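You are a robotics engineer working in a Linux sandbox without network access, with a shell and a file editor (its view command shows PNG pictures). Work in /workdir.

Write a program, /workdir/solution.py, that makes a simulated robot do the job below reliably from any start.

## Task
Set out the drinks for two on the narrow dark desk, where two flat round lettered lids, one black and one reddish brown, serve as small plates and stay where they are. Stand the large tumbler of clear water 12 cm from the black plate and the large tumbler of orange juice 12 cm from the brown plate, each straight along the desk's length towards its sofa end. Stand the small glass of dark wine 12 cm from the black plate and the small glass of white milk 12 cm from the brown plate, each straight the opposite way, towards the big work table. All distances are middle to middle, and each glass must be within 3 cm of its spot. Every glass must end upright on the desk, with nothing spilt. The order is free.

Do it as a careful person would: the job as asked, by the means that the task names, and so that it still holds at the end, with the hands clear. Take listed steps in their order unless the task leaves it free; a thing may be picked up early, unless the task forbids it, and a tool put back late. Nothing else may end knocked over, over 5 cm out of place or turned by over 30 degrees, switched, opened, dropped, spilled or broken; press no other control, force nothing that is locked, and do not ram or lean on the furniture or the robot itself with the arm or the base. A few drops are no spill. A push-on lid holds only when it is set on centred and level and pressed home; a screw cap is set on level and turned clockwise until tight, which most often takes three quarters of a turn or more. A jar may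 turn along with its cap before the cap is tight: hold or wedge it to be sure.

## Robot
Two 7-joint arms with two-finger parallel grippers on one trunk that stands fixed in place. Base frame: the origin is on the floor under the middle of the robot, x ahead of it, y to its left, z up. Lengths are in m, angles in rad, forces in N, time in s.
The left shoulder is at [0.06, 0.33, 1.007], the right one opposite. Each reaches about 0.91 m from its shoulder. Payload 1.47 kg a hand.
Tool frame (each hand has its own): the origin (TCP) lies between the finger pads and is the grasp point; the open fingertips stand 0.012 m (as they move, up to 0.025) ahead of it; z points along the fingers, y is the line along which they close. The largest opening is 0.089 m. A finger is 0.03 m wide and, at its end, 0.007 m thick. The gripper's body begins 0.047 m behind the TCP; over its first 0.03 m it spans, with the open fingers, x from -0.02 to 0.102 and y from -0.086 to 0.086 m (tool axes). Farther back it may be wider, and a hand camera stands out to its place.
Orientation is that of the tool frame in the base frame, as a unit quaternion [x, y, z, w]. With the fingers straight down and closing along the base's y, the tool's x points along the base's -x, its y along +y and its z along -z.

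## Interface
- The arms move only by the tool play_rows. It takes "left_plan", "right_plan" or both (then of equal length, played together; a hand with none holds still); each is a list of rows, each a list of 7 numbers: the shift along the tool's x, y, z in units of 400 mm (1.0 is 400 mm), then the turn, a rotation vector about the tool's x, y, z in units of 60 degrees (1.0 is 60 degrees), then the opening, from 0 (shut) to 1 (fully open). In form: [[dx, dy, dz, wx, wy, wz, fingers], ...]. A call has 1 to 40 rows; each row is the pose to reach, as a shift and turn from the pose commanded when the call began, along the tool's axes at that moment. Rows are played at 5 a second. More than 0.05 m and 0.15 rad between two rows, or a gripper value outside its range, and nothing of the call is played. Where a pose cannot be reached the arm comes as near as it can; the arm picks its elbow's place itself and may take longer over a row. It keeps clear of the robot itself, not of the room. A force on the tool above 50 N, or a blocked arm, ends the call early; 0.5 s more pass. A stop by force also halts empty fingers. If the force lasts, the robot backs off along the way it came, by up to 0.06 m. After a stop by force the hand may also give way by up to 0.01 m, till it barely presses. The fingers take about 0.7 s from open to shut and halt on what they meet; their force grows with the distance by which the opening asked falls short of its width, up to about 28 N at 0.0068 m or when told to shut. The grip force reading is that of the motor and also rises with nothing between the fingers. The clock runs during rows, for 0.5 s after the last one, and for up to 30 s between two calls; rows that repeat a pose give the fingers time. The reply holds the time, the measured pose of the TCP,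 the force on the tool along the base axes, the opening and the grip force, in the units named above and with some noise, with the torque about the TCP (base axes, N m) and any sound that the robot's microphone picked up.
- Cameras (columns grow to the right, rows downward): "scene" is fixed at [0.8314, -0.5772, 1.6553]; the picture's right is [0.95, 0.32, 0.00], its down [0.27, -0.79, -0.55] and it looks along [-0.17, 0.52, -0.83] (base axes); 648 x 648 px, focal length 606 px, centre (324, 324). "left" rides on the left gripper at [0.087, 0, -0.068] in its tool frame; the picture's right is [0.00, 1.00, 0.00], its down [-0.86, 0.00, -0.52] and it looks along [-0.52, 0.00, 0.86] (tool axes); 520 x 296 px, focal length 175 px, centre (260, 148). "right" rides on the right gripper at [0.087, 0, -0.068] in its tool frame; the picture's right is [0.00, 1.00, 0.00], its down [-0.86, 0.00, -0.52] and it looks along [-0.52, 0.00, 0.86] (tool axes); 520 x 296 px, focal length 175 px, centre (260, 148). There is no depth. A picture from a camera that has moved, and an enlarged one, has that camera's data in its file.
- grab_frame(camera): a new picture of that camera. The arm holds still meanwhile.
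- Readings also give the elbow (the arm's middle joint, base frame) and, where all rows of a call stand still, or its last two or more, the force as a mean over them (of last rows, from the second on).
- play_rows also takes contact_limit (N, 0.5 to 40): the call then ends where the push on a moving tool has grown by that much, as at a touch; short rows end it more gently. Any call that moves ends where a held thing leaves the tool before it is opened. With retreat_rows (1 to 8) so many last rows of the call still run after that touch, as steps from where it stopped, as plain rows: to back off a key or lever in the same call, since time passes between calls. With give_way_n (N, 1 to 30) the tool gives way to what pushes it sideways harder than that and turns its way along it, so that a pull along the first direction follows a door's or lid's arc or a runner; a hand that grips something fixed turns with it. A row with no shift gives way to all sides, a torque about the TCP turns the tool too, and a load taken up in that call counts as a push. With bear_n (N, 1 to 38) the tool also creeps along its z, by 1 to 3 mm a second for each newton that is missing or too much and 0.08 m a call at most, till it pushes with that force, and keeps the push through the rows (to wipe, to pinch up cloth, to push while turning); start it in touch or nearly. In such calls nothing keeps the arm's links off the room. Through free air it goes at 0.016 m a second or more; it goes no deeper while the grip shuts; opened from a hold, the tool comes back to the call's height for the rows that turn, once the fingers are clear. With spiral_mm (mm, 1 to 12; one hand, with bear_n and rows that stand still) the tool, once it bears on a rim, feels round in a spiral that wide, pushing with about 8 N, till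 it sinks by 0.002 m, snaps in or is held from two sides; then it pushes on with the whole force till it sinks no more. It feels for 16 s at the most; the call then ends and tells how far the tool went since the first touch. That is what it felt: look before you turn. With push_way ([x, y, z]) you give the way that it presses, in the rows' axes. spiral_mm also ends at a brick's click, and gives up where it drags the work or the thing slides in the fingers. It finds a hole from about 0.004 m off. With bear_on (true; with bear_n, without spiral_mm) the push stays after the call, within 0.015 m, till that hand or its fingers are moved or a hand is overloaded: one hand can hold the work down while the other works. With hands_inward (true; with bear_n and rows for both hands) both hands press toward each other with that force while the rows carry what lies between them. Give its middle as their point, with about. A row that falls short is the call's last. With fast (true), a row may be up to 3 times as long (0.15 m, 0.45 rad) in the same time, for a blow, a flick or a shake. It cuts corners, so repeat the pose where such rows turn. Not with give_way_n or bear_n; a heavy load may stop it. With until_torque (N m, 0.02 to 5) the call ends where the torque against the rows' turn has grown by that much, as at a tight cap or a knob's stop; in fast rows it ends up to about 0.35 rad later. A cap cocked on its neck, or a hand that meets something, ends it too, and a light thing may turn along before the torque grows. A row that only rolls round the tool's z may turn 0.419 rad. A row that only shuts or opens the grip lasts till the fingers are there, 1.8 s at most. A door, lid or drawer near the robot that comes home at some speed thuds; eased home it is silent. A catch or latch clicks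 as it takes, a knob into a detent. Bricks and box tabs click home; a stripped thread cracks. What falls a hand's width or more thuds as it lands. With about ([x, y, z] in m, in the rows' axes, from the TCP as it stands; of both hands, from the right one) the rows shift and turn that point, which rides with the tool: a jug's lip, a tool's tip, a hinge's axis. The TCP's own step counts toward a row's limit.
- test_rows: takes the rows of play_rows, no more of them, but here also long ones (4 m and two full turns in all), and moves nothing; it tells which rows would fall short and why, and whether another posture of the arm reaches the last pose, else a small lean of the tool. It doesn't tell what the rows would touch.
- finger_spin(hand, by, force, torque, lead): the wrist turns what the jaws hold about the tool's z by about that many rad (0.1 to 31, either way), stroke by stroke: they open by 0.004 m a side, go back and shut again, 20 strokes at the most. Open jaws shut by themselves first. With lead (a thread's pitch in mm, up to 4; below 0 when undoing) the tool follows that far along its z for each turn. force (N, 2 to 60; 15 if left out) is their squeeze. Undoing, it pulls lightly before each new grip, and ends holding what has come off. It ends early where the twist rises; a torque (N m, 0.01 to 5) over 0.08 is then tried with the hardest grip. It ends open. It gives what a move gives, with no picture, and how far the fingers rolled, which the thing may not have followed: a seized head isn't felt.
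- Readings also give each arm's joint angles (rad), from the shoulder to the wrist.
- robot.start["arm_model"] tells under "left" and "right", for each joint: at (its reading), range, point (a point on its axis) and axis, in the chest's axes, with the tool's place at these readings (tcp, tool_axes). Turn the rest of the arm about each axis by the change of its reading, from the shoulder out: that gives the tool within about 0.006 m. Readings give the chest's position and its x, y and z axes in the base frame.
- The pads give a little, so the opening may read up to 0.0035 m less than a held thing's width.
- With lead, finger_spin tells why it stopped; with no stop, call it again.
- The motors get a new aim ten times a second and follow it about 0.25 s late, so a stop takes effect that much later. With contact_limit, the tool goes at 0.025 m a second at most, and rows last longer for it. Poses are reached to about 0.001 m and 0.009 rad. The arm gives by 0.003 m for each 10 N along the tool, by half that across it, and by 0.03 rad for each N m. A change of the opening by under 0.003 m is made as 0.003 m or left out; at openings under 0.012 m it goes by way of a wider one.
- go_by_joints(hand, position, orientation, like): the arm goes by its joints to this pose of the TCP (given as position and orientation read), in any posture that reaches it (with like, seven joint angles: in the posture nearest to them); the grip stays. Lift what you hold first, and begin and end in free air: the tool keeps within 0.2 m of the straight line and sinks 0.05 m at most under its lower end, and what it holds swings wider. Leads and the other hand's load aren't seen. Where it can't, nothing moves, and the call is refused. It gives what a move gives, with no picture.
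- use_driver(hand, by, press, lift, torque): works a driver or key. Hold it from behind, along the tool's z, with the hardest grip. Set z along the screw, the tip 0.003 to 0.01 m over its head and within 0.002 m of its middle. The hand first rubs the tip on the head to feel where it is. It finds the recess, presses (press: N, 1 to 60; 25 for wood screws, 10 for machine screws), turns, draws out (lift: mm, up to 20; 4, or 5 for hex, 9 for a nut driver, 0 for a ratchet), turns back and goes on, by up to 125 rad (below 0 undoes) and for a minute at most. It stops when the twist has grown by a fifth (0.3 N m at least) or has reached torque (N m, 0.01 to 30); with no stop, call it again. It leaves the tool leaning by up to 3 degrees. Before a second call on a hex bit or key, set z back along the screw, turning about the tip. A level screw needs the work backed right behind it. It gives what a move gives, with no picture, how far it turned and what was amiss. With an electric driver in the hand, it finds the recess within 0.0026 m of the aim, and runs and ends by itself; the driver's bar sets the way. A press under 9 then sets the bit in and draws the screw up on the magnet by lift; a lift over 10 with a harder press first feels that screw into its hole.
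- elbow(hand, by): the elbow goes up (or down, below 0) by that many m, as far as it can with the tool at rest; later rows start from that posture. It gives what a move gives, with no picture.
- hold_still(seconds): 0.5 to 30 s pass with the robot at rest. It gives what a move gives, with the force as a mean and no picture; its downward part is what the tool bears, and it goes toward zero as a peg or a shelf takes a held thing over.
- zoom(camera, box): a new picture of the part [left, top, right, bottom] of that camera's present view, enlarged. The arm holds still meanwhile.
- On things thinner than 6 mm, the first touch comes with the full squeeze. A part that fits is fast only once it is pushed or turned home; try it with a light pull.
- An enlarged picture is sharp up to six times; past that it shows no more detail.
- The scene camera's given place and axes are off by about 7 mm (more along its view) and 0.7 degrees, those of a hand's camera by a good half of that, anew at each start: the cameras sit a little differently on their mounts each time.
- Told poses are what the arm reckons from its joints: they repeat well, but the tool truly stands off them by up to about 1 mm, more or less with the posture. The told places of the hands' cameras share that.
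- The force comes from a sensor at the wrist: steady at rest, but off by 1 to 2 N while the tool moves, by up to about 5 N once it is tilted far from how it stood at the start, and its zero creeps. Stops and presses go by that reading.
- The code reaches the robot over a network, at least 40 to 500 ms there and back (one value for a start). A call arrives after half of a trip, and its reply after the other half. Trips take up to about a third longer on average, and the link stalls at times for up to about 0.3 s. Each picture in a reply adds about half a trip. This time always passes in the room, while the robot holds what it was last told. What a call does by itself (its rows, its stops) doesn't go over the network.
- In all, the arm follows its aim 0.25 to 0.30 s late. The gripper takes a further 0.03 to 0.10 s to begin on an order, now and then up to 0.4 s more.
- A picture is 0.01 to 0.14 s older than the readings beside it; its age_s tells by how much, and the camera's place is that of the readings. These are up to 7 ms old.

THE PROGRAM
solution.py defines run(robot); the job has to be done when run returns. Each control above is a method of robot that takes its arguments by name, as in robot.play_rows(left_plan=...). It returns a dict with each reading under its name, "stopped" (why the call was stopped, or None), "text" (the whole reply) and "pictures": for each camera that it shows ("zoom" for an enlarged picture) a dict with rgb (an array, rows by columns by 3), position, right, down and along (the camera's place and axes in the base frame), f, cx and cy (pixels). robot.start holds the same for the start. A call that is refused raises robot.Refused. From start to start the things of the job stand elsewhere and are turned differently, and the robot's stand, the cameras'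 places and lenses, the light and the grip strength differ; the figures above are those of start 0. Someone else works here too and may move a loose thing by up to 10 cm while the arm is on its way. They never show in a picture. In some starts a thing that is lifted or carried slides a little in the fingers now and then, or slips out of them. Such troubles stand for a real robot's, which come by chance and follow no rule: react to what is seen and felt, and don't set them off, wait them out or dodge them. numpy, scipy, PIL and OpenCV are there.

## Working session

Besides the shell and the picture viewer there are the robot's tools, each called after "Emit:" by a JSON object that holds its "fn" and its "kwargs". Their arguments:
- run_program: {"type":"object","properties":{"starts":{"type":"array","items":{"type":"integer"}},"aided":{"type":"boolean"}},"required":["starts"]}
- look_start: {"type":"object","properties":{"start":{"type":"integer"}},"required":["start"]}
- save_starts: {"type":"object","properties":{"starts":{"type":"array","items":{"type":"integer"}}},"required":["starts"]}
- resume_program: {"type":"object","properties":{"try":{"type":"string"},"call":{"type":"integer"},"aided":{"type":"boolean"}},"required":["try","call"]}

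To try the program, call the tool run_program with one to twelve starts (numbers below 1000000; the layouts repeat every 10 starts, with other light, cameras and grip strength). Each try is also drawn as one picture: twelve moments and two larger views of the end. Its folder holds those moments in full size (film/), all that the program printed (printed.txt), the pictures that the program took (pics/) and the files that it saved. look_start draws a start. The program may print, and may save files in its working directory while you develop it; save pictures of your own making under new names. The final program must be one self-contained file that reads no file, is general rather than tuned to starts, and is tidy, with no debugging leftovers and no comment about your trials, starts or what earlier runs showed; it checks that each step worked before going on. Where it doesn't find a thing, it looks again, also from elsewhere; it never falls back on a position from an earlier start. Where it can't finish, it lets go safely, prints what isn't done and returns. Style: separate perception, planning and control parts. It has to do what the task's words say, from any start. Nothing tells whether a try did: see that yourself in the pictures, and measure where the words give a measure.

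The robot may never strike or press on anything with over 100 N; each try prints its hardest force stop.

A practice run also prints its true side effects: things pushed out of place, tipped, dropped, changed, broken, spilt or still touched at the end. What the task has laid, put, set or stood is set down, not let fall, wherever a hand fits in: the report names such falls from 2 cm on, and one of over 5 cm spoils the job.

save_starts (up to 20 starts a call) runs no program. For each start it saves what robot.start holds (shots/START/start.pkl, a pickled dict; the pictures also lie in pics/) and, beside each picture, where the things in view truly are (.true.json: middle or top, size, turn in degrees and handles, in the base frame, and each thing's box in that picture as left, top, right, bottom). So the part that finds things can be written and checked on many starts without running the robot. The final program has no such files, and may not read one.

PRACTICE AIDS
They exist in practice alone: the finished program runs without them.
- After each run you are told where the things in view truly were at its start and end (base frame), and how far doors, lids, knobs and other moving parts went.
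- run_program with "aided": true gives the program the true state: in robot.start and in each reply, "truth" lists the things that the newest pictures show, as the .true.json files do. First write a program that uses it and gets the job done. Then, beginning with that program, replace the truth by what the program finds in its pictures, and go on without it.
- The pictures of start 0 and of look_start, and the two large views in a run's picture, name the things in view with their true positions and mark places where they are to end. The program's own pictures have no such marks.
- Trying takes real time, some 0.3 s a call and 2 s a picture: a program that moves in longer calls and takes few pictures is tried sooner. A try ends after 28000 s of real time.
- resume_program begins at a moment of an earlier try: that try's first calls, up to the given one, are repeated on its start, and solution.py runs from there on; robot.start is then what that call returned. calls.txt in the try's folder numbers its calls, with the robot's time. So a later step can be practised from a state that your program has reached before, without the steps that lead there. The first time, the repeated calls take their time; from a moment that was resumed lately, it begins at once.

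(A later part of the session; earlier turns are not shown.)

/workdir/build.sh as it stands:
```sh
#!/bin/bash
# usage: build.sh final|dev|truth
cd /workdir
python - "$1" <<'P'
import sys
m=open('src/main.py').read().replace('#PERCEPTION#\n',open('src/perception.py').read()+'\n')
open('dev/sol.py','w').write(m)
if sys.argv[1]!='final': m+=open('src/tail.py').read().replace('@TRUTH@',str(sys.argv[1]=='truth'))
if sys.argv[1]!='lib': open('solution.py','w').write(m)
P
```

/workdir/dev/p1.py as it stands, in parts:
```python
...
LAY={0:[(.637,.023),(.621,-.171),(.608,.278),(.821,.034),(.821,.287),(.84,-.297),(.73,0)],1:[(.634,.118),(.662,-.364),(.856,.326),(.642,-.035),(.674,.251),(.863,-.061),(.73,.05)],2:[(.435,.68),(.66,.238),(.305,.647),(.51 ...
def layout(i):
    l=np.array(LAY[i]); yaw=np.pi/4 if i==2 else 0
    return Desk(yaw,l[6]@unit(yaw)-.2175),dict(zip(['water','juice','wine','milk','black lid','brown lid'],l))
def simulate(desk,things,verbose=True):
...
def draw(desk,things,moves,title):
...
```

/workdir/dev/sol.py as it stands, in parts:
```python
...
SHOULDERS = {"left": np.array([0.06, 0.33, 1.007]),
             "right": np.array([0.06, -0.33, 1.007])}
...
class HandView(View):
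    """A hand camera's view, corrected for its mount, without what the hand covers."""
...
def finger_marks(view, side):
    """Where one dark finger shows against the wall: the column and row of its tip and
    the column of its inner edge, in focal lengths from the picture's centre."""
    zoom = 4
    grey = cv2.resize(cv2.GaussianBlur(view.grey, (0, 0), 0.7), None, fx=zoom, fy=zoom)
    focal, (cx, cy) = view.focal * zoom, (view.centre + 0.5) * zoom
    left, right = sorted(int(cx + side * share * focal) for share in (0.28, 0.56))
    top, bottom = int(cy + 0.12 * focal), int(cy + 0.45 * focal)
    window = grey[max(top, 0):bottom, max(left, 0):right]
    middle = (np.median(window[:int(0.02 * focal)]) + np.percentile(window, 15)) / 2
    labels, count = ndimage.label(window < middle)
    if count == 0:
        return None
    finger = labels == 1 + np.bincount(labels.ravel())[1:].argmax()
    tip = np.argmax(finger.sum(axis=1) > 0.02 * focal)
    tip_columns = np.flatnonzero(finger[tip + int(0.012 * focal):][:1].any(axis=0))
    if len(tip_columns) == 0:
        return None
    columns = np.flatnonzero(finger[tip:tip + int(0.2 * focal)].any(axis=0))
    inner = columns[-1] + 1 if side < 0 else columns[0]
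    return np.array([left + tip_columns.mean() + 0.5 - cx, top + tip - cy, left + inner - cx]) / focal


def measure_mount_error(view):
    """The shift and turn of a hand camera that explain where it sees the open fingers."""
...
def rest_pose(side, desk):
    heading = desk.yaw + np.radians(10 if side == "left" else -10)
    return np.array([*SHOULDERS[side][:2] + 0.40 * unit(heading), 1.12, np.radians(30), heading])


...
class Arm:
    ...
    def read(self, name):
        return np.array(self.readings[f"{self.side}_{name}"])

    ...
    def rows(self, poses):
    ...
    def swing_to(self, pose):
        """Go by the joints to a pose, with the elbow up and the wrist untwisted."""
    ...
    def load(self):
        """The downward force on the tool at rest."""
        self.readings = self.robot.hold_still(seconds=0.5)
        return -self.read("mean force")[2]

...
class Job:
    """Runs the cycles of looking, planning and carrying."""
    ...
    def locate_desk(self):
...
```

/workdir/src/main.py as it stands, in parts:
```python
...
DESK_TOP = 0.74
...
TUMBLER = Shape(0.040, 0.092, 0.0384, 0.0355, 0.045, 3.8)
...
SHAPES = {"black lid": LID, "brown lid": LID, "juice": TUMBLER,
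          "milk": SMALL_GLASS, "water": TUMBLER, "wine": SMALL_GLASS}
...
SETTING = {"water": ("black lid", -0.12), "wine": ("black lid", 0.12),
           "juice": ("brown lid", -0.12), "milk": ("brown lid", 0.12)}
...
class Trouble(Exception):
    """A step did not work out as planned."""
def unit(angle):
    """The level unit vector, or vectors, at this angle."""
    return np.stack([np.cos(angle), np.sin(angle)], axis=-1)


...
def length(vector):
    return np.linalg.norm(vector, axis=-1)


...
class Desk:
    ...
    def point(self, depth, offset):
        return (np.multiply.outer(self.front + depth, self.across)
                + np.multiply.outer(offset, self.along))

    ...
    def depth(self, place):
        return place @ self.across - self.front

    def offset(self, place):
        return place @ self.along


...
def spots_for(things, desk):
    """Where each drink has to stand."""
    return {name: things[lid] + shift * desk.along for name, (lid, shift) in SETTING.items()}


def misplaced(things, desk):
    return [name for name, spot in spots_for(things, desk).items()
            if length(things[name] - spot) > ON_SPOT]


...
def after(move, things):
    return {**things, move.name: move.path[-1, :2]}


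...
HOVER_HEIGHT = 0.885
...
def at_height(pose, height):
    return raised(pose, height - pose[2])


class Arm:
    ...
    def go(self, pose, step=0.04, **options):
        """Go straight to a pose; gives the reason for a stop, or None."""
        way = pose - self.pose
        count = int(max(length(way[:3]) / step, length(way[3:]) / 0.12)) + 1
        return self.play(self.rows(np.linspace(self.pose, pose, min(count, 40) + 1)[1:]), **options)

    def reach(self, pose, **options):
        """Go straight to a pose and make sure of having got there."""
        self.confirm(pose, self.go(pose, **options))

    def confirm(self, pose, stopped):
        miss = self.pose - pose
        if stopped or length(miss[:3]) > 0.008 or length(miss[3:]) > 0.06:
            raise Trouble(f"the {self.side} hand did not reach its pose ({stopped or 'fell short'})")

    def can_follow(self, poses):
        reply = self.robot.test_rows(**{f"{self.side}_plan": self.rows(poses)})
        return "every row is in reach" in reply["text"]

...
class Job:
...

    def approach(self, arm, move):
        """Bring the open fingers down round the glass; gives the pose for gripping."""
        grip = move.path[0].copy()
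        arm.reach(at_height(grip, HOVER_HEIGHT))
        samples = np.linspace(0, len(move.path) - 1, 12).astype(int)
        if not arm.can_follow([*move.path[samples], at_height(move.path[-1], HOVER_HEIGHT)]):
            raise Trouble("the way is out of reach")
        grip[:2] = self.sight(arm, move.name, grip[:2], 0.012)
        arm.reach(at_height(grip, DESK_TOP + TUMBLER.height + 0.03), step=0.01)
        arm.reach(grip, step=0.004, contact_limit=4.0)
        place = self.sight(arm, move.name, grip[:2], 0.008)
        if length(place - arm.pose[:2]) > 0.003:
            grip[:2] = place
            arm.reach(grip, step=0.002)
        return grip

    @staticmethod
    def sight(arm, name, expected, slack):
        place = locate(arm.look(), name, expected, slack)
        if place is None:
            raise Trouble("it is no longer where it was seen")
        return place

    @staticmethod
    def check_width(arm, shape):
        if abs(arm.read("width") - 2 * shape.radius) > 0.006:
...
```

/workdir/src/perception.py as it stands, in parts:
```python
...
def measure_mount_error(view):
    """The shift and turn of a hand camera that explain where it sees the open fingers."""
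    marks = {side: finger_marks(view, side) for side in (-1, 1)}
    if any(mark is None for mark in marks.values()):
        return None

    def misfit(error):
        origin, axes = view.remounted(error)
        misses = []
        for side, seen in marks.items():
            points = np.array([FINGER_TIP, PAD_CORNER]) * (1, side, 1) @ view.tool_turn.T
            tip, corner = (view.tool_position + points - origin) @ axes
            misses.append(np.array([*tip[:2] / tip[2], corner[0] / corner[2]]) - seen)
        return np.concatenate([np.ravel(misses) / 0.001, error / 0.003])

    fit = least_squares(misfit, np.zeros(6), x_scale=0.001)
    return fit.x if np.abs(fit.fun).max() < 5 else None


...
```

```bash
cd /workdir && python - <<'E'
p=open('src/perception.py').read()
p=p.replace("for share in (0.28, 0.56))","for share in (0.2, 0.7))").replace("int(cy + 0.12 * focal), int(cy + 0.45 * focal)","int(cy + 0.05 * focal), int(cy + 0.5 * focal)").replace("np.percentile(window, 15)","np.percentile(window, 5)")
open('src/perception.py','w').write(p)
E
./build.sh lib; python - <<'E'
import sys; sys.path.insert(0,'dev')
from data import *
import sol
np.set_printoptions(precision=1,suppress=True,linewidth=200)
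fs=[]
for s in range(60):
    d=pickle.load(open('shots/%d/start.pkl'%s,'rb')); fs.append([d['pictures'][c]['f'] for c in('scene','left','right')]+list(d['pictures']['left']['rgb'].shape[:2]))
print(np.min(fs,0),np.max(fs,0))
_ls=sol.least_squares; last=[]
def ls(*a,**k):
    r=_ls(*a,**k); last[:]=[np.abs(r.fun[:6]).max()]; return r
sol.least_squares=ls
M=[]
for run in sorted(glob.glob('runs/00[89]*')+glob.glob('runs/010*')):
    L=pickle.load(open(run+'/log.pkl','rb'))
    for i,e in enumerate(L):
        if e['kind']=='view' and 'prepare' in e['by']:
            v=HandView(*e['args']); r0=L[i+1]['result']; r=measure_mount_error(v); M+=[finger_marks(v,-1)*(-1,1,-1),finger_marks(v,1)]
            print(run[-2:],i,None if r is None else r*1e3,'res %.1f'%last[0],'diff',None if r0 is None or r is None else np.abs(r-r0).max().round(4)*1e3)
np.set_printoptions(precision=3); print(np.min(M,0),np.max(M,0),np.mean(M,0),np.std(M,0))
E
```

```text
[533.6 174.6 174.6 296.  520. ] [890.2 174.6 174.6 296.  520. ]
11 3 [-4.  -0.4  3.9  0.3 -0.5 -0.8] res 0.5 diff 0.0
11 8 [-1.3  2.2 -1.8  0.3 -0.  -0.2] res 0.4 diff 0.0
12 3 [ 8.9 -3.8 -7.5  0.5  1.5 -0.7] res 1.5 diff 0.0
12 8 [ 6.  -2.5 -1.5 -0.5  0.9  2.3] res 0.9 diff 0.0
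20 3 [ 0.4 -3.8  2.9 -1.3  0.2  0.8] res 0.5 diff 0.4
20 8 [ 0.7 -2.8 -0.4 -1.7 -0.3  3. ] res 0.5 diff 0.0
21 3 [ 5.7 -4.9 -4.6 -0.4  1.4 -0.5] res 1.8 diff 0.8
21 8 [ 4.2  3.4 -0.7 -1.  -0.6  0.8] res 0.8 diff 0.0
22 3 [-2.  -2.2 -1.5 -0.4 -0.1  0.6] res 0.3 diff 0.0
22 8 [-1.8 -3.6 -1.8 -0.4 -0.3  2.1] res 0.5 diff 0.0
23 3 [ 0.5 -1.7  3.3 -0.3  0.2 -0.7] res 0.6 diff 0.0
23 8 [ 1.1  2.8  1.3  3.4 -0.2 -4.6] res 0.6 diff 0.0
24 3 [ 3.2 -0.9  0.6  2.5  0.5 -2.4] res 0.4 diff 0.0
24 8 [ 5.7  6.   2.4 -0.4  1.2 -0.8] res 0.5 diff 0.6
25 3 [ 2.5  1.9 -4.6 -4.6  0.3  3.4] res 0.9 diff 0.0
25 8 [-0.9  2.2  3.8 -2.8 -0.4  3. ] res 0.6 diff 0.0
26 3 [-3.  -1.2 -2.  -0.3 -0.5 -1.9] res 1.2 diff 0.1
26 8 [ 4.7  4.4 -5.6 -3.   1.   2.4] res 0.8 diff 0.0
27 3 [-3.8 -0.8  8.2 -0.  -0.7 -0.2] res 0.7 diff 2.3
27 8 [ 0.7  1.1 -5.2 -3.9  0.6  3.5] res 1.0 diff 0.0
28 3 [-2.4  6.8 -4.7 -0.6 -0.5  0.1] res 0.4 diff 0.4
28 8 [-7.2 -1.4  4.1 -4.7 -1.1  4.1] res 1.2 diff 0.0
29 3 [-0.6  0.7 -7.3 -4.5 -0.8  3.8] res 1.0 diff 0.3
29 8 [ 0.3  3.9 -4.9  2.7  0.6 -2.9] res 1.2 diff 0.1
30 3 [ 3.8  4.  -5.8 -1.7  1.1  0.2] res 1.3 diff 0.0
30 8 [-3.4  0.   5.   0.7  0.   0.7] res 0.6 diff 0.4
31 3 [-0.2 -0.6 -2.2 -1.8 -0.6  0.4] res 1.0 diff 0.0
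31 8 [-1.5  7.4  4.7 -2.5 -0.5  2.7] res 1.0 diff None
31 12 [-1.6  6.6  4.8 -2.1 -1.1  3. ] res 1.6 diff None
31 16 [-1.6  7.6  4.6 -1.6 -0.1  2.1] res 0.9 diff None
32 4 [-0.4  0.   2.2  0.2 -0.3 -0.8] res 0.5 diff 0.0
32 9 [ 5.8  0.  -6.8 -2.7  1.1  4.3] res 1.5 diff 0.0
33 3 [-3.7  1.  -4.9  0.6 -0.9 -1.3] res 0.4 diff 0.4
33 8 [ 5.1 -1.8 -4.2 -2.4  1.4  2.3] res 1.2 diff 0.1
34 3 [-5.  -4.   6.2  1.1 -1.7 -1.8] res 1.6 diff None
34 7 [-4.8 -4.2  6.2  1.7 -1.3 -2.6] res 1.5 diff None
34 11 [-5.  -4.3  5.9  1.3 -1.7 -2.1] res 1.7 diff None
34 16 [ 0.   1.3 -4.8 -0.6 -0.5 -0.2] res 0.4 diff 0.1
35 3 [-2.2 -0.4  6.2 -3.5  0.4  3.1] res 0.6 diff 0.5
35 8 [ 1.8  0.3 -1.5 -1.1  0.1  1.1] res 0.2 diff 0.0
36 3 [ 3.   2.9 -1.6 -0.4  1.3 -0.8] res 1.1 diff 0.0
36 8 [-1.1 -1.6 -4.8 -2.6  0.3  2.6] res 0.9 diff 0.1
37 3 [-0.5 -2.2 -1.8  3.6 -0.3 -4.5] res 0.5 diff 0.0
37 8 [ 4.   2.7 -3.5 -2.4  1.3  1.5] res 1.2 diff 0.4
38 3 [-0.2 -2.1 -0.1  4.1 -0.9 -5.1] res 1.0 diff 0.0
38 8 [ 7.2 -5.9 -3.  -5.5  0.8  5.2] res 1.2 diff 0.0
39 3 [ 2.3  0.5  2.5  0.1  1.4 -0.9] res 1.0 diff 0.3
39 8 [ 2.8 -2.  -3.3  1.9 -0.1 -1.6] res 0.3 diff 0.0
[0.392 0.145 0.309] [0.555 0.255 0.445] [0.47  0.199 0.376] [0.038 0.025 0.031]
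```

```bash
cd /workdir && python - <<'E'
p=open('src/perception.py').read()
p=p.replace("np.abs(fit.fun).max() < 5","np.abs(fit.fun).max() < 6")
open('src/perception.py','w').write(p)
m=open('src/main.py').read()
old=m[m.index("    def approach(self"):m.index("    @staticmethod\n    def sight(")]
new='''    def approach(self, arm, move):
        """Bring the open fingers down round the glass; gives the pose for gripping.
        If a finger meets the rim, try again a little to either side."""
        grip = move.path[0].copy()
        arm.reach(at_height(grip, HOVER_HEIGHT))
        samples = np.linspace(0, len(move.path) - 1, 12).astype(int)
        if not arm.can_follow([*move.path[samples], at_height(move.path[-1], HOVER_HEIGHT)]):
            raise Trouble("the way is out of reach")
        for aside in (0.0, 0.004, -0.004):
            place = self.sight(arm, move.name, move.path[0, :2], 0.015)
            grip[:2] = place + aside * unit(grip[4] + np.pi / 2)
            arm.reach(at_height(grip, DESK_TOP + TUMBLER.height + 0.03), step=0.01)
            if not arm.go(grip, step=0.004, contact_limit=4.0):
                arm.confirm(grip)
                self.sight(arm, move.name, place, 0.008)
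                return grip
            arm.reach(at_height(grip, HOVER_HEIGHT), step=0.012)
        raise Trouble("the fingers touch something on their way down")

'''
m=m.replace(old,new).replace("def confirm(self, pose, stopped):","def confirm(self, pose, stopped=None):")
open('src/main.py','w').write(m)
E
./build.sh lib; cat dev/p1.py
```

```text
import sys,time; sys.path.insert(0,'dev')
from sol import *
LAY={0:[(.637,.023),(.621,-.171),(.608,.278),(.821,.034),(.821,.287),(.84,-.297),(.73,0)],1:[(.634,.118),(.662,-.364),(.856,.326),(.642,-.035),(.674,.251),(.863,-.061),(.73,.05)],2:[(.435,.68),(.66,.238),(.305,.647),(.513,.425),(.611,.662),(.766,.376),(.516,.516)],3:[(.807,-.086),(.76,-.355),(.673,.236),(.841,-.194),(.793,.217),(.679,-.236),(.78,0)],4:[(.708,-.137),(.625,-.387),(.612,.159),(.76,-.017),(.906,.253),(.833,-.231),(.73,0)],5:[(.564,.032),(.645,-.199),(.618,.276),(.579,-.314),(.775,.338),(.753,-.035),(.73,.05)],6:[(.713,-.139),(.612,-.42),(.574,.147),(.709,-.246),(.716,.023),(.761,-.343),(.73,-.05)],7:[(.814,.195),(.636,-.101),(.619,.35),(.558,.079),(.831,.347),(.772,-.224),(.73,.05)],8:[(.731,-.093),(.638,-.432),(.618,.19),(.644,-.25),(.878,.249),(.742,-.297),(.73,-.05)],9:[(.614,.178),(.638,-.215),(.712,.368),(.553,-.045),(.87,.202),(.781,-.1),(.73,.05)]}
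def layout(i):
    l=np.array(LAY[i]); yaw=np.pi/4 if i==2 else 0
    return Desk(yaw,l[6]@unit(yaw)-.2175),dict(zip(['water','juice','wine','milk','black lid','brown lid'],l))
def simulate(desk,things,verbose=True):
    moves=[]
    while misplaced(things,desk) and len(moves)<10:
        t=time.time(); P=Planner(desk,things,Counter()); m=P.next_move()
        if m is None: return moves,False
        g=np.min([gap_to(m.name,m.tilt,m.path[:,:2],m.path[:,4],SHAPES[o],w) for o,w in things.items() if o!=m.name and SHAPES[o] is not LID],0)
        lid=min((length(m.path[:,:2]-w)-SHAPES[m.name].radius-.041).min() for o,w in things.items() if SHAPES[o] is LID)
        sw=np.degrees(m.path[:,4]-bearing(m.path[:,:2]-SHOULDERS[m.side][:2]))
        if verbose: print('  %-6s %-5s tilt %2.0f cost %.2f gap pick %.3f min %.3f put %.3f lid %.3f swing %3.0f %3.0f len %.2f miss %.3f t %.1f'%(m.name,m.side,np.degrees(m.tilt),m.cost,g[0],g.min(),g[-1],lid,sw[0],sw[-1],length(np.diff(m.path[:,:2],axis=0)).sum(),length(m.path[-1,:2]-P.spots[m.name]),time.time()-t))
        moves.append((m,things,g.min())); things=after(m,things)
    return moves,not misplaced(things,desk)

COL={'water':(0,180,220),'juice':(255,150,0),'wine':(140,0,120),'milk':(0,160,0),'black lid':(0,0,0),'brown lid':(150,60,30)}
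def draw(desk,things,moves,title):
    im=np.full((280,700,3),255,'u1'); X=lambda p:(int(350-600*desk.offset(p)),int(275-600*desk.depth(p)))
    cv2.rectangle(im,(0,5),(699,275),(180,180,180))
    for n,p in things.items(): cv2.circle(im,X(p),int(600*SHAPES[n].radius),COL[n],-1)
    for k,(m,_,_) in enumerate(moves):
        q=np.vstack(carry_legs(m.path))
        for p in q: cv2.circle(im,X(p[:2]),2,COL[m.name],-1)
        cv2.circle(im,X(q[-1,:2]),int(600*SHAPES[m.name].radius),COL[m.name],2); cv2.putText(im,str(k+1),X(q[-1,:2]),0,.6,(0,0,0),2)
    cv2.putText(im,title,(5,25),0,.6,(0,0,0),2); return im
if __name__=='__main__':
    ims=[]
    for i in range(10):
        print(i); desk,things=layout(i); moves,ok=simulate(desk,things); ims.append(draw(desk,things,moves,f'{i} {ok}'))
    cv2.imwrite('dev/a.png',np.vstack([np.hstack(ims[i:i+2]) for i in range(0,10,2)])[...,::-1])
```

```bash
cd /workdir && sed -i 's/move.path\[0, :2\], 0.015)/move.path[0, :2], 0.012)/' src/main.py && ./build.sh lib && cat > dev/p2.py <<'E'
import sys; sys.path.insert(0,'dev')
from p1 import *
import pickle
def moved(seed):
    rng=np.random.default_rng(seed); desk,things=layout(seed%10)
    while True:
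        n=rng.choice(list(SETTING)); p=things[n]+rng.uniform(.04,.1)*unit(rng.uniform(0,6.3)); r=SHAPES[n].radius
        if r+.01<desk.depth(p)<.45-r-.02 and all(length(p-q)>r+SHAPES[o].radius+.01 for o,q in things.items() if o!=n): return desk,{**things,n:p}
def fresh(seed):
    rng=np.random.default_rng(seed); desk,t0=layout(seed%10); mid=desk.offset(np.array(LAY[seed%10][6]))
    while True:
        t={}
        t['black lid']=desk.point(rng.uniform(.12,.39),mid+rng.uniform(.05,.3)); t['brown lid']=desk.point(rng.uniform(.12,.36),mid+rng.uniform(-.3,-.08))
        if desk.offset(t['black lid']-t['brown lid'])<.28: continue
        for n,(a,b) in dict(water=(-.1,.17),juice=(-.41,-.14),wine=(.1,.33),milk=(-.37,.05)).items(): t[n]=desk.point(rng.uniform(.045,.34),mid+rng.uniform(a,b))
        P=list(t.values()); S=list(spots_for(t,desk).values())
        if all(length(a-b)>.105 for i,a in enumerate(P) for b in P[:i]) and all(length(a-b)>.1 for i,a in enumerate(S) for b in S[:i]): return desk,t
if __name__=='__main__':
    gen=globals()[sys.argv[1]]
    for seed in range(int(sys.argv[2]),int(sys.argv[3])):
        desk,things=gen(seed); t=time.time(); moves,ok=simulate(desk,things,False)
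        end=after(moves[-1][0],moves[-1][1]) if moves else things
        print(seed,'OK  ' if ok else 'FAIL',len(moves),'mingap %.3f'%min([m[2] for m in moves] or [9]),'t %.0f'%(time.time()-t),'' if ok else misplaced(end,desk),flush=True)
E
export OMP_NUM_THREADS=1; (timeout 560 python dev/p2.py moved 0 60 > dev/moved.txt &) ; timeout 560 python dev/p2.py fresh 0 60 > dev/fresh.txt; sleep 2; paste dev/moved.txt dev/fresh.txt
```

```text
0 FAIL 3 mingap 0.046 t 8 ['milk']	0 OK   4 mingap 0.034 t 12 
1 OK   4 mingap 0.022 t 11 	1 OK   4 mingap 0.018 t 13 
2 OK   4 mingap 0.025 t 12 	2 OK   4 mingap 0.053 t 14 
3 OK   4 mingap 0.044 t 10 	3 OK   4 mingap 0.042 t 12 
4 OK   4 mingap 0.033 t 10 	4 OK   4 mingap 0.075 t 13 
5 OK   4 mingap 0.019 t 17 	5 OK   4 mingap 0.063 t 15 
6 OK   4 mingap 0.028 t 14 	6 OK   4 mingap 0.053 t 13 
7 OK   4 mingap 0.031 t 14 	7 OK   4 mingap 0.028 t 8 
8 OK   4 mingap 0.032 t 12 	8 FAIL 10 mingap 0.032 t 14 ['water']
9 OK   4 mingap 0.039 t 15 	9 OK   4 mingap 0.019 t 9 
10 OK   4 mingap 0.070 t 13 	10 OK   4 mingap 0.064 t 12 
11 OK   5 mingap 0.031 t 17 	11 OK   4 mingap 0.026 t 8 
12 OK   4 mingap 0.025 t 9 	12 OK   4 mingap 0.048 t 12 
13 OK   4 mingap 0.039 t 6 	13 FAIL 10 mingap 0.039 t 10 ['milk']
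14 OK   4 mingap 0.031 t 8 	14 OK   4 mingap 0.034 t 15 
15 OK   4 mingap 0.025 t 17 	15 OK   4 mingap 0.056 t 11 
16 OK   4 mingap 0.028 t 11 	16 OK   4 mingap 0.034 t 11 
17 OK   4 mingap 0.074 t 14 	17 OK   4 mingap 0.031 t 10 
18 OK   4 mingap 0.037 t 11 	18 OK   4 mingap 0.033 t 12 
19 OK   4 mingap 0.030 t 16 	19 OK   4 mingap 0.069 t 11 
20 OK   5 mingap 0.034 t 17 	20 OK   4 mingap 0.045 t 12 
21 OK   4 mingap 0.022 t 9 	21 OK   4 mingap 0.034 t 11 
22 OK   4 mingap 0.025 t 9 	22 FAIL 3 mingap 0.029 t 4 ['water']
23 OK   4 mingap 0.056 t 10 	23 OK   4 mingap 0.042 t 6 
24 OK   4 mingap 0.033 t 10 	24 OK   4 mingap 0.054 t 12 
25 OK   4 mingap 0.043 t 15 	25 OK   4 mingap 0.058 t 11 
26 OK   3 mingap 0.026 t 3 	26 OK   4 mingap 0.022 t 9 
27 OK   4 mingap 0.074 t 12 	27 OK   4 mingap 0.060 t 15 
28 OK   4 mingap 0.065 t 14 	28 OK   4 mingap 0.070 t 14 
29 OK   4 mingap 0.039 t 17 	29 OK   4 mingap 0.053 t 10 
30 OK   4 mingap 0.035 t 10 	30 OK   4 mingap 0.020 t 15 
31 OK   4 mingap 0.022 t 9 	31 OK   4 mingap 0.046 t 12 
32 OK   4 mingap 0.025 t 11 	32 OK   4 mingap 0.054 t 11 
33 OK   4 mingap 0.035 t 9 	33 OK   4 mingap 0.063 t 9 
34 OK   4 mingap 0.034 t 9 	34 OK   4 mingap 0.023 t 12 
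35 OK   4 mingap 0.040 t 13 	35 OK   4 mingap 0.043 t 15 
36 OK   4 mingap 0.028 t 11 	36 OK   4 mingap 0.042 t 14 
37 OK   4 mingap 0.102 t 15 	37 OK   4 mingap 0.033 t 11 
38 OK   4 mingap 0.041 t 11 	38 OK   4 mingap 0.049 t 11 
39 OK   4 mingap 0.039 t 11 	39 OK   4 mingap 0.059 t 13 
40 OK   4 mingap 0.035 t 6 	40 OK   4 mingap 0.036 t 6 
41 OK   4 mingap 0.022 t 7 	41 OK   4 mingap 0.030 t 9 
42 OK   4 mingap 0.025 t 7 	42 FAIL 2 mingap 0.017 t 3 ['wine', 'milk']
43 OK   4 mingap 0.038 t 9 	43 OK   4 mingap 0.037 t 6 
44 OK   4 mingap 0.033 t 7 	44 OK   4 mingap 0.024 t 7 
45 OK   4 mingap 0.035 t 12 	45 OK   4 mingap 0.028 t 7 
46 OK   4 mingap 0.028 t 7 	46 OK   4 mingap 0.031 t 6 
47 OK   4 mingap 0.074 t 8 	47 OK   3 mingap 0.054 t 3 
48 OK   4 mingap 0.065 t 6 	48 OK   4 mingap 0.042 t 5 
49 OK   4 mingap 0.035 t 8 	49 OK   4 mingap 0.048 t 8 
50 OK   4 mingap 0.030 t 6 	50 OK   4 mingap 0.084 t 9 
51 OK   4 mingap 0.022 t 6 	51 OK   4 mingap 0.039 t 9 
	52 OK   4 mingap 0.050 t 8 
	53 OK   4 mingap 0.028 t 8 
```

```bash
cd /workdir && cat > dev/p3.py <<'E'
import sys; sys.path.insert(0,'dev')
from p2 import *
np.set_printoptions(precision=3,suppress=True)
ims=[]
for a in sys.argv[1:]:
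    desk,things=globals()[a.split(':')[0]](int(a.split(':')[1])); print(a,{n:p for n,p in things.items()}); moves,ok=simulate(desk,things); ims.append(draw(desk,things,moves[:5],f'{a} {ok}'))
if len(ims)%2: ims.append(ims[0]*0)
cv2.imwrite('dev/a.png',np.vstack([np.hstack(ims[i:i+2]) for i in range(0,len(ims),2)])[...,::-1])
E
python dev/p3.py moved:0 fresh:8 fresh:13 fresh:22 fresh:42
```

```text
moved:0 {'water': array([0.637, 0.023]), 'juice': array([ 0.621, -0.171]), 'wine': array([0.608, 0.278]), 'milk': array([0.875, 0.048]), 'black lid': array([0.821, 0.287]), 'brown lid': array([ 0.84 , -0.297])}
  water  left  tilt 25 cost 0.77 gap pick 0.089 min 0.046 put 0.046 lid 0.039 swing   0   0 len 0.26 miss 0.000 t 3.7
  wine   left  tilt 15 cost 0.70 gap pick 0.121 min 0.070 put 0.112 lid 0.019 swing   0   0 len 0.27 miss 0.000 t 1.5
  juice  right tilt 25 cost 0.88 gap pick 0.265 min 0.265 put 0.277 lid 0.015 swing   0   0 len 0.37 miss 0.000 t 0.7
fresh:8 {'black lid': array([0.896, 0.154]), 'brown lid': array([ 0.694, -0.251]), 'water': array([ 0.604, -0.033]), 'juice': array([ 0.82 , -0.405]), 'wine': array([0.688, 0.195]), 'milk': array([ 0.837, -0.156])}
  wine   left  tilt 45 cost 0.94 gap pick 0.114 min 0.114 put 0.228 lid 0.019 swing   0   0 len 0.25 miss 0.000 t 1.8
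  juice  right tilt 15 cost 0.58 gap pick 0.155 min 0.150 put 0.171 lid 0.039 swing   0   0 len 0.14 miss 0.000 t 1.1
  milk   right tilt 35 cost 1.21 gap pick 0.109 min 0.032 put 0.032 lid 0.026 swing  12  48 len 0.15 miss 0.000 t 0.6
  water  left  tilt 15 cost 0.99 gap pick 0.063 min 0.037 put 0.113 lid 0.066 swing   0   0 len 0.22 miss 0.115 t 0.4
  water  left  tilt 35 cost 0.86 gap pick 0.123 min 0.117 put 0.117 lid 0.057 swing   0   0 len 0.07 miss 0.064 t 0.3
  water  right tilt 45 cost 0.97 gap pick 0.136 min 0.118 put 0.123 lid 0.066 swing   0   0 len 0.06 miss 0.073 t 0.3
  water  right tilt 45 cost 0.94 gap pick 0.123 min 0.123 put 0.136 lid 0.066 swing   0   0 len 0.06 miss 0.064 t 0.3
  water  right tilt 45 cost 0.97 gap pick 0.136 min 0.118 put 0.123 lid 0.066 swing   0   0 len 0.06 miss 0.073 t 0.3
  water  right tilt 45 cost 0.94 gap pick 0.123 min 0.123 put 0.136 lid 0.066 swing   0   0 len 0.06 miss 0.064 t 0.3
  water  right tilt 45 cost 0.97 gap pick 0.136 min 0.118 put 0.123 lid 0.066 swing   0   0 len 0.06 miss 0.073 t 0.3
fresh:13 {'black lid': array([0.854, 0.135]), 'brown lid': array([ 0.911, -0.204]), 'water': array([0.779, 0.058]), 'juice': array([ 0.73 , -0.146]), 'wine': array([0.62 , 0.271]), 'milk': array([ 0.685, -0.344])}
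  water  left  tilt 45 cost 0.78 gap pick 0.098 min 0.070 put 0.070 lid 0.015 swing   0   0 len 0.10 miss 0.000 t 1.7
  wine   left  tilt 25 cost 0.92 gap pick 0.258 min 0.114 put 0.114 lid 0.048 swing   0   0 len 0.25 miss 0.000 t 0.9
  juice  right tilt 45 cost 0.96 gap pick 0.117 min 0.078 put 0.157 lid 0.015 swing   0   0 len 0.27 miss 0.000 t 0.5
  milk   right tilt 15 cost 1.09 gap pick 0.106 min 0.064 put 0.064 lid 0.071 swing   0   0 len 0.26 miss 0.135 t 0.3
  milk   right tilt 15 cost 0.97 gap pick 0.064 min 0.039 put 0.039 lid 0.071 swing   0   0 len 0.05 miss 0.163 t 0.2
  milk   right tilt 15 cost 0.89 gap pick 0.039 min 0.039 put 0.064 lid 0.071 swing   0   0 len 0.05 miss 0.135 t 0.3
  milk   right tilt 15 cost 0.97 gap pick 0.064 min 0.039 put 0.039 lid 0.071 swing   0   0 len 0.05 miss 0.163 t 0.2
  milk   right tilt 15 cost 0.89 gap pick 0.039 min 0.039 put 0.064 lid 0.071 swing   0   0 len 0.05 miss 0.135 t 0.3
  milk   right tilt 15 cost 0.97 gap pick 0.064 min 0.039 put 0.039 lid 0.071 swing   0   0 len 0.05 miss 0.163 t 0.2
  milk   right tilt 15 cost 0.89 gap pick 0.039 min 0.039 put 0.064 lid 0.071 swing   0   0 len 0.05 miss 0.135 t 0.3
fresh:22 {'black lid': array([0.342, 0.629]), 'brown lid': array([0.783, 0.437]), 'water': array([0.328, 0.514]), 'juice': array([0.554, 0.257]), 'wine': array([0.487, 0.673]), 'milk': array([0.473, 0.53 ])}
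  wine   left  tilt 15 cost 0.68 gap pick 0.044 min 0.044 put 0.086 lid 0.019 swing   0   0 len 0.26 miss 0.000 t 1.9
  juice  left  tilt 25 cost 1.29 gap pick 0.197 min 0.173 put 0.331 lid 0.015 swing   0   0 len 0.35 miss 0.000 t 1.2
  milk   left  tilt 15 cost 0.90 gap pick 0.029 min 0.029 put 0.138 lid 0.048 swing  12 -12 len 0.23 miss 0.000 t 0.6
fresh:42 {'black lid': array([0.341, 0.607]), 'brown lid': array([0.573, 0.358]), 'water': array([0.398, 0.508]), 'juice': array([0.689, 0.403]), 'wine': array([0.197, 0.636]), 'milk': array([0.693, 0.192])}
  water  left  tilt 15 cost 0.46 gap pick 0.143 min 0.141 put 0.163 lid 0.027 swing   0   0 len 0.04 miss 0.000 t 2.1
  juice  left  tilt 15 cost 1.51 gap pick 0.121 min 0.017 put 0.017 lid 0.015 swing -12 -24 len 0.15 miss 0.000 t 1.5
```

View /workdir/dev/a.png

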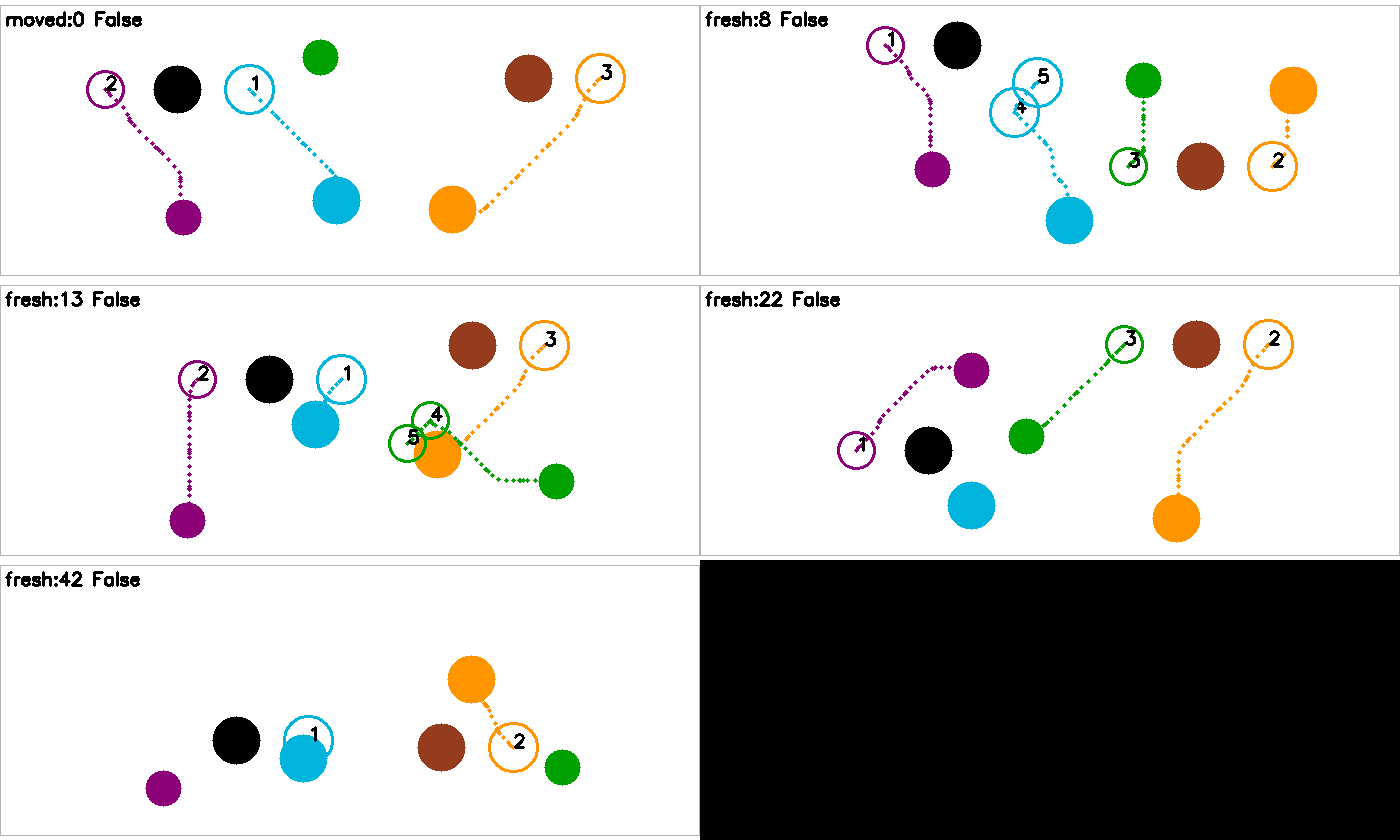

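```bash
cd /workdir && cp dev/sol.py solution.py && cat >> solution.py <<'E'

def wrist(side, p, tilt, h):
    flat = p[:2] - SHOULDERS[side][:2]; rise = p[2] - SHOULDERS[side][2]
    ahead = flat @ unit(h) * np.sin(tilt) - rise * np.cos(tilt)
    aside = np.sqrt(max(flat @ flat + rise ** 2 - ahead ** 2, 0))
    return np.hypot(ahead - 0.247, aside - 0.076)

def run(robot):
    job = Job(robot); job.desk = job.locate_desk()
    for side, arm in job.arms.items():
        arm.swing_to(rest_pose(side, job.desk)); sg = 1 if side == "left" else -1
        for far, tilt, ray, swing in [(1,45,-18,0),(1,55,-18,0),(1,65,-18,0),(1,55,0,0),(1,55,-18,24),(1,15,0,0),(0,0,40,0),(0,0,70,0),(0,15,40,0),(0,0,40,36),(0,0,40,-36),(0,35,40,0),(0,-10,40,0)]:
            t, b = np.radians(tilt), np.radians(ray * sg); h = b + np.radians(swing * sg)
            good, bad = (0.6, 1.0) if far else (0.62, 0.15)
            for _ in range(8):
                R = (good + bad) / 2; p = np.array([*SHOULDERS[side][:2] + R * unit(b), 0.774, t, h])
                ok = arm.can_follow([at_height(p, HOVER_HEIGHT), p])
                if ok: good = R
                else: bad = R; why = robot.test_rows(**{side + "_plan": arm.rows([at_height(p, HOVER_HEIGHT), p])})["text"][:110]
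            print(side, tilt, ray, swing, "R %.3f wrist %.3f" % (good, wrist(side, np.array([*SHOULDERS[side][:2] + good * unit(b), 0.774]), t, h)), why.replace("\n", " "))
E
```

```text
(no output)
```

Emit:
{"fn": "run_program", "kwargs": {"starts": [0], "aided": true}}

```text
start 0: the program ran to its end; ended at 86 s after 297 calls; force stops 0; side effects: none; picture: runs/011_start0/film.png
truly, at the start (base frame, m): tumbler middle [0.637, 0.023, 0.786], turned 69.0 degrees; narrow desk top top [0.73, 0.0, 0.74], turned 180.0 degrees; tumbler middle [0.621, -0.171, 0.786], turned -59.0 degrees; crystal candle holder middle [0.608, 0.278, 0.769], turned -82.0 degrees; crystal candle holder middle [0.821, 0.034, 0.769], turned -177.0 degrees; desk drawer middle [0.676, -0.151, 0.673], slid to 0.0 (shut 0.0, open 0.3)
truly, at the end (base frame, m): tumbler middle [0.637, 0.023, 0.786], turned 69.0 degrees; narrow desk top top [0.73, 0.0, 0.74], turned 180.0 degrees; tumbler middle [0.621, -0.171, 0.786], turned -59.0 degrees; crystal candle holder middle [0.608, 0.278, 0.769], turned -82.0 degrees; crystal candle holder middle [0.821, 0.034, 0.769], turned -177.0 degrees
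truly, parts that move: desk drawer slides from 0 (shut) to 300 (open) mm: 0 at the start, 0 to 0 on the way, 0 at the end
; short by 0.025 m and 0.0 rad; a
left 0 40 36 R 0.172 wrist 0.097 left hand would fall short: row 2 (row 2: joint 4 at its end (1 is at the shoulder); short by 0.016 m and 0.0 
left 0 40 -36 R 0.172 wrist 0.097 left hand would fall short: row 2 (row 2: joint 4 at its end (1 is at the shoulder); short by 0.016 m and 0.0 
left 35 40 0 R 0.299 wrist 0.120 left hand would fall short: row 2 (row 2: the arm would meet the robot's body; short by 0.103 m and 0.0 rad; a
left -10 40 0 R 0.152 wrist 0.122 left hand would fall short: row 2 (row 2: the arm would meet the robot's body; short by 0.103 m and 0.0 rad; a
right 45 -18 0 R 0.869 wrist 0.650 right hand would fall short: row 2 (row 2: the arm is stretched; short by 0.013 m and 0.0 rad; no clear postur
right 55 -18 0 R 0.877 wrist 0.649 right hand would fall short: row 2 (row 2: the arm is stretched; short by 0.011 m and 0.0 rad; no clear postur
right 65 -18 0 R 0.875 wrist 0.650 right hand would fall short: row 2 (row 2: the arm is stretched; short by 0.009 m and 0.0 rad; no clear postur
right 55 0 0 R 0.878 wrist 0.651 right hand would fall short: row 2 (row 2: the arm is stretched; short by 0.011 m and 0.0 rad; no clear postur
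right 55 -18 24 R 0.869 wrist 0.649 right hand would fall short: row 2 (row 2: the arm is stretched; short by 0.023 m and 0.0 rad; no clear postur
right 15 0 0 R 0.781 wrist 0.644 right hand would fall short: row 1 (row 1: the arm is stretched; short by 0.004 m and 0.0 rad; another posture
right 0 40 0 R 0.172 wrist 0.097 right hand would fall short: row 2 (row 2: joint 4 at its end (1 is at the shoulder); short by 0.016 m and 0.0
right 0 70 0 R 0.172 wrist 0.097 right hand would fall short: row 2 (row 2: joint 2, 4 at its end (1 is at the shoulder); short by 0.014 m and 
right 15 40 0 R 0.238 wrist 0.102 right hand would fall short: row 2 (row 2: the arm would meet the robot's body; short by 0.037 m and 0.0 rad; 
right 0 40 36 R 0.172 wrist 0.097 right hand would fall short: row 2 (row 2: joint 4 at its end (1 is at the shoulder); short by 0.016 m and 0.0
right 0 40 -36 R 0.172 wrist 0.097 right hand would fall short: row 2 (row 2: joint 4 at its end (1 is at the shoulder); short by 0.016 m and 0.0
right 35 40 0 R 0.299 wrist 0.120 right hand would fall short: row 2 (row 2: the arm would meet the robot's body; short by 0.111 m and 0.0 rad; 
right -10 40 0 R 0.152 wrist 0.122 right hand would fall short: row 2 (row 2: the arm would meet the robot's body; short by 0.111 m and 0.0 rad;
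```

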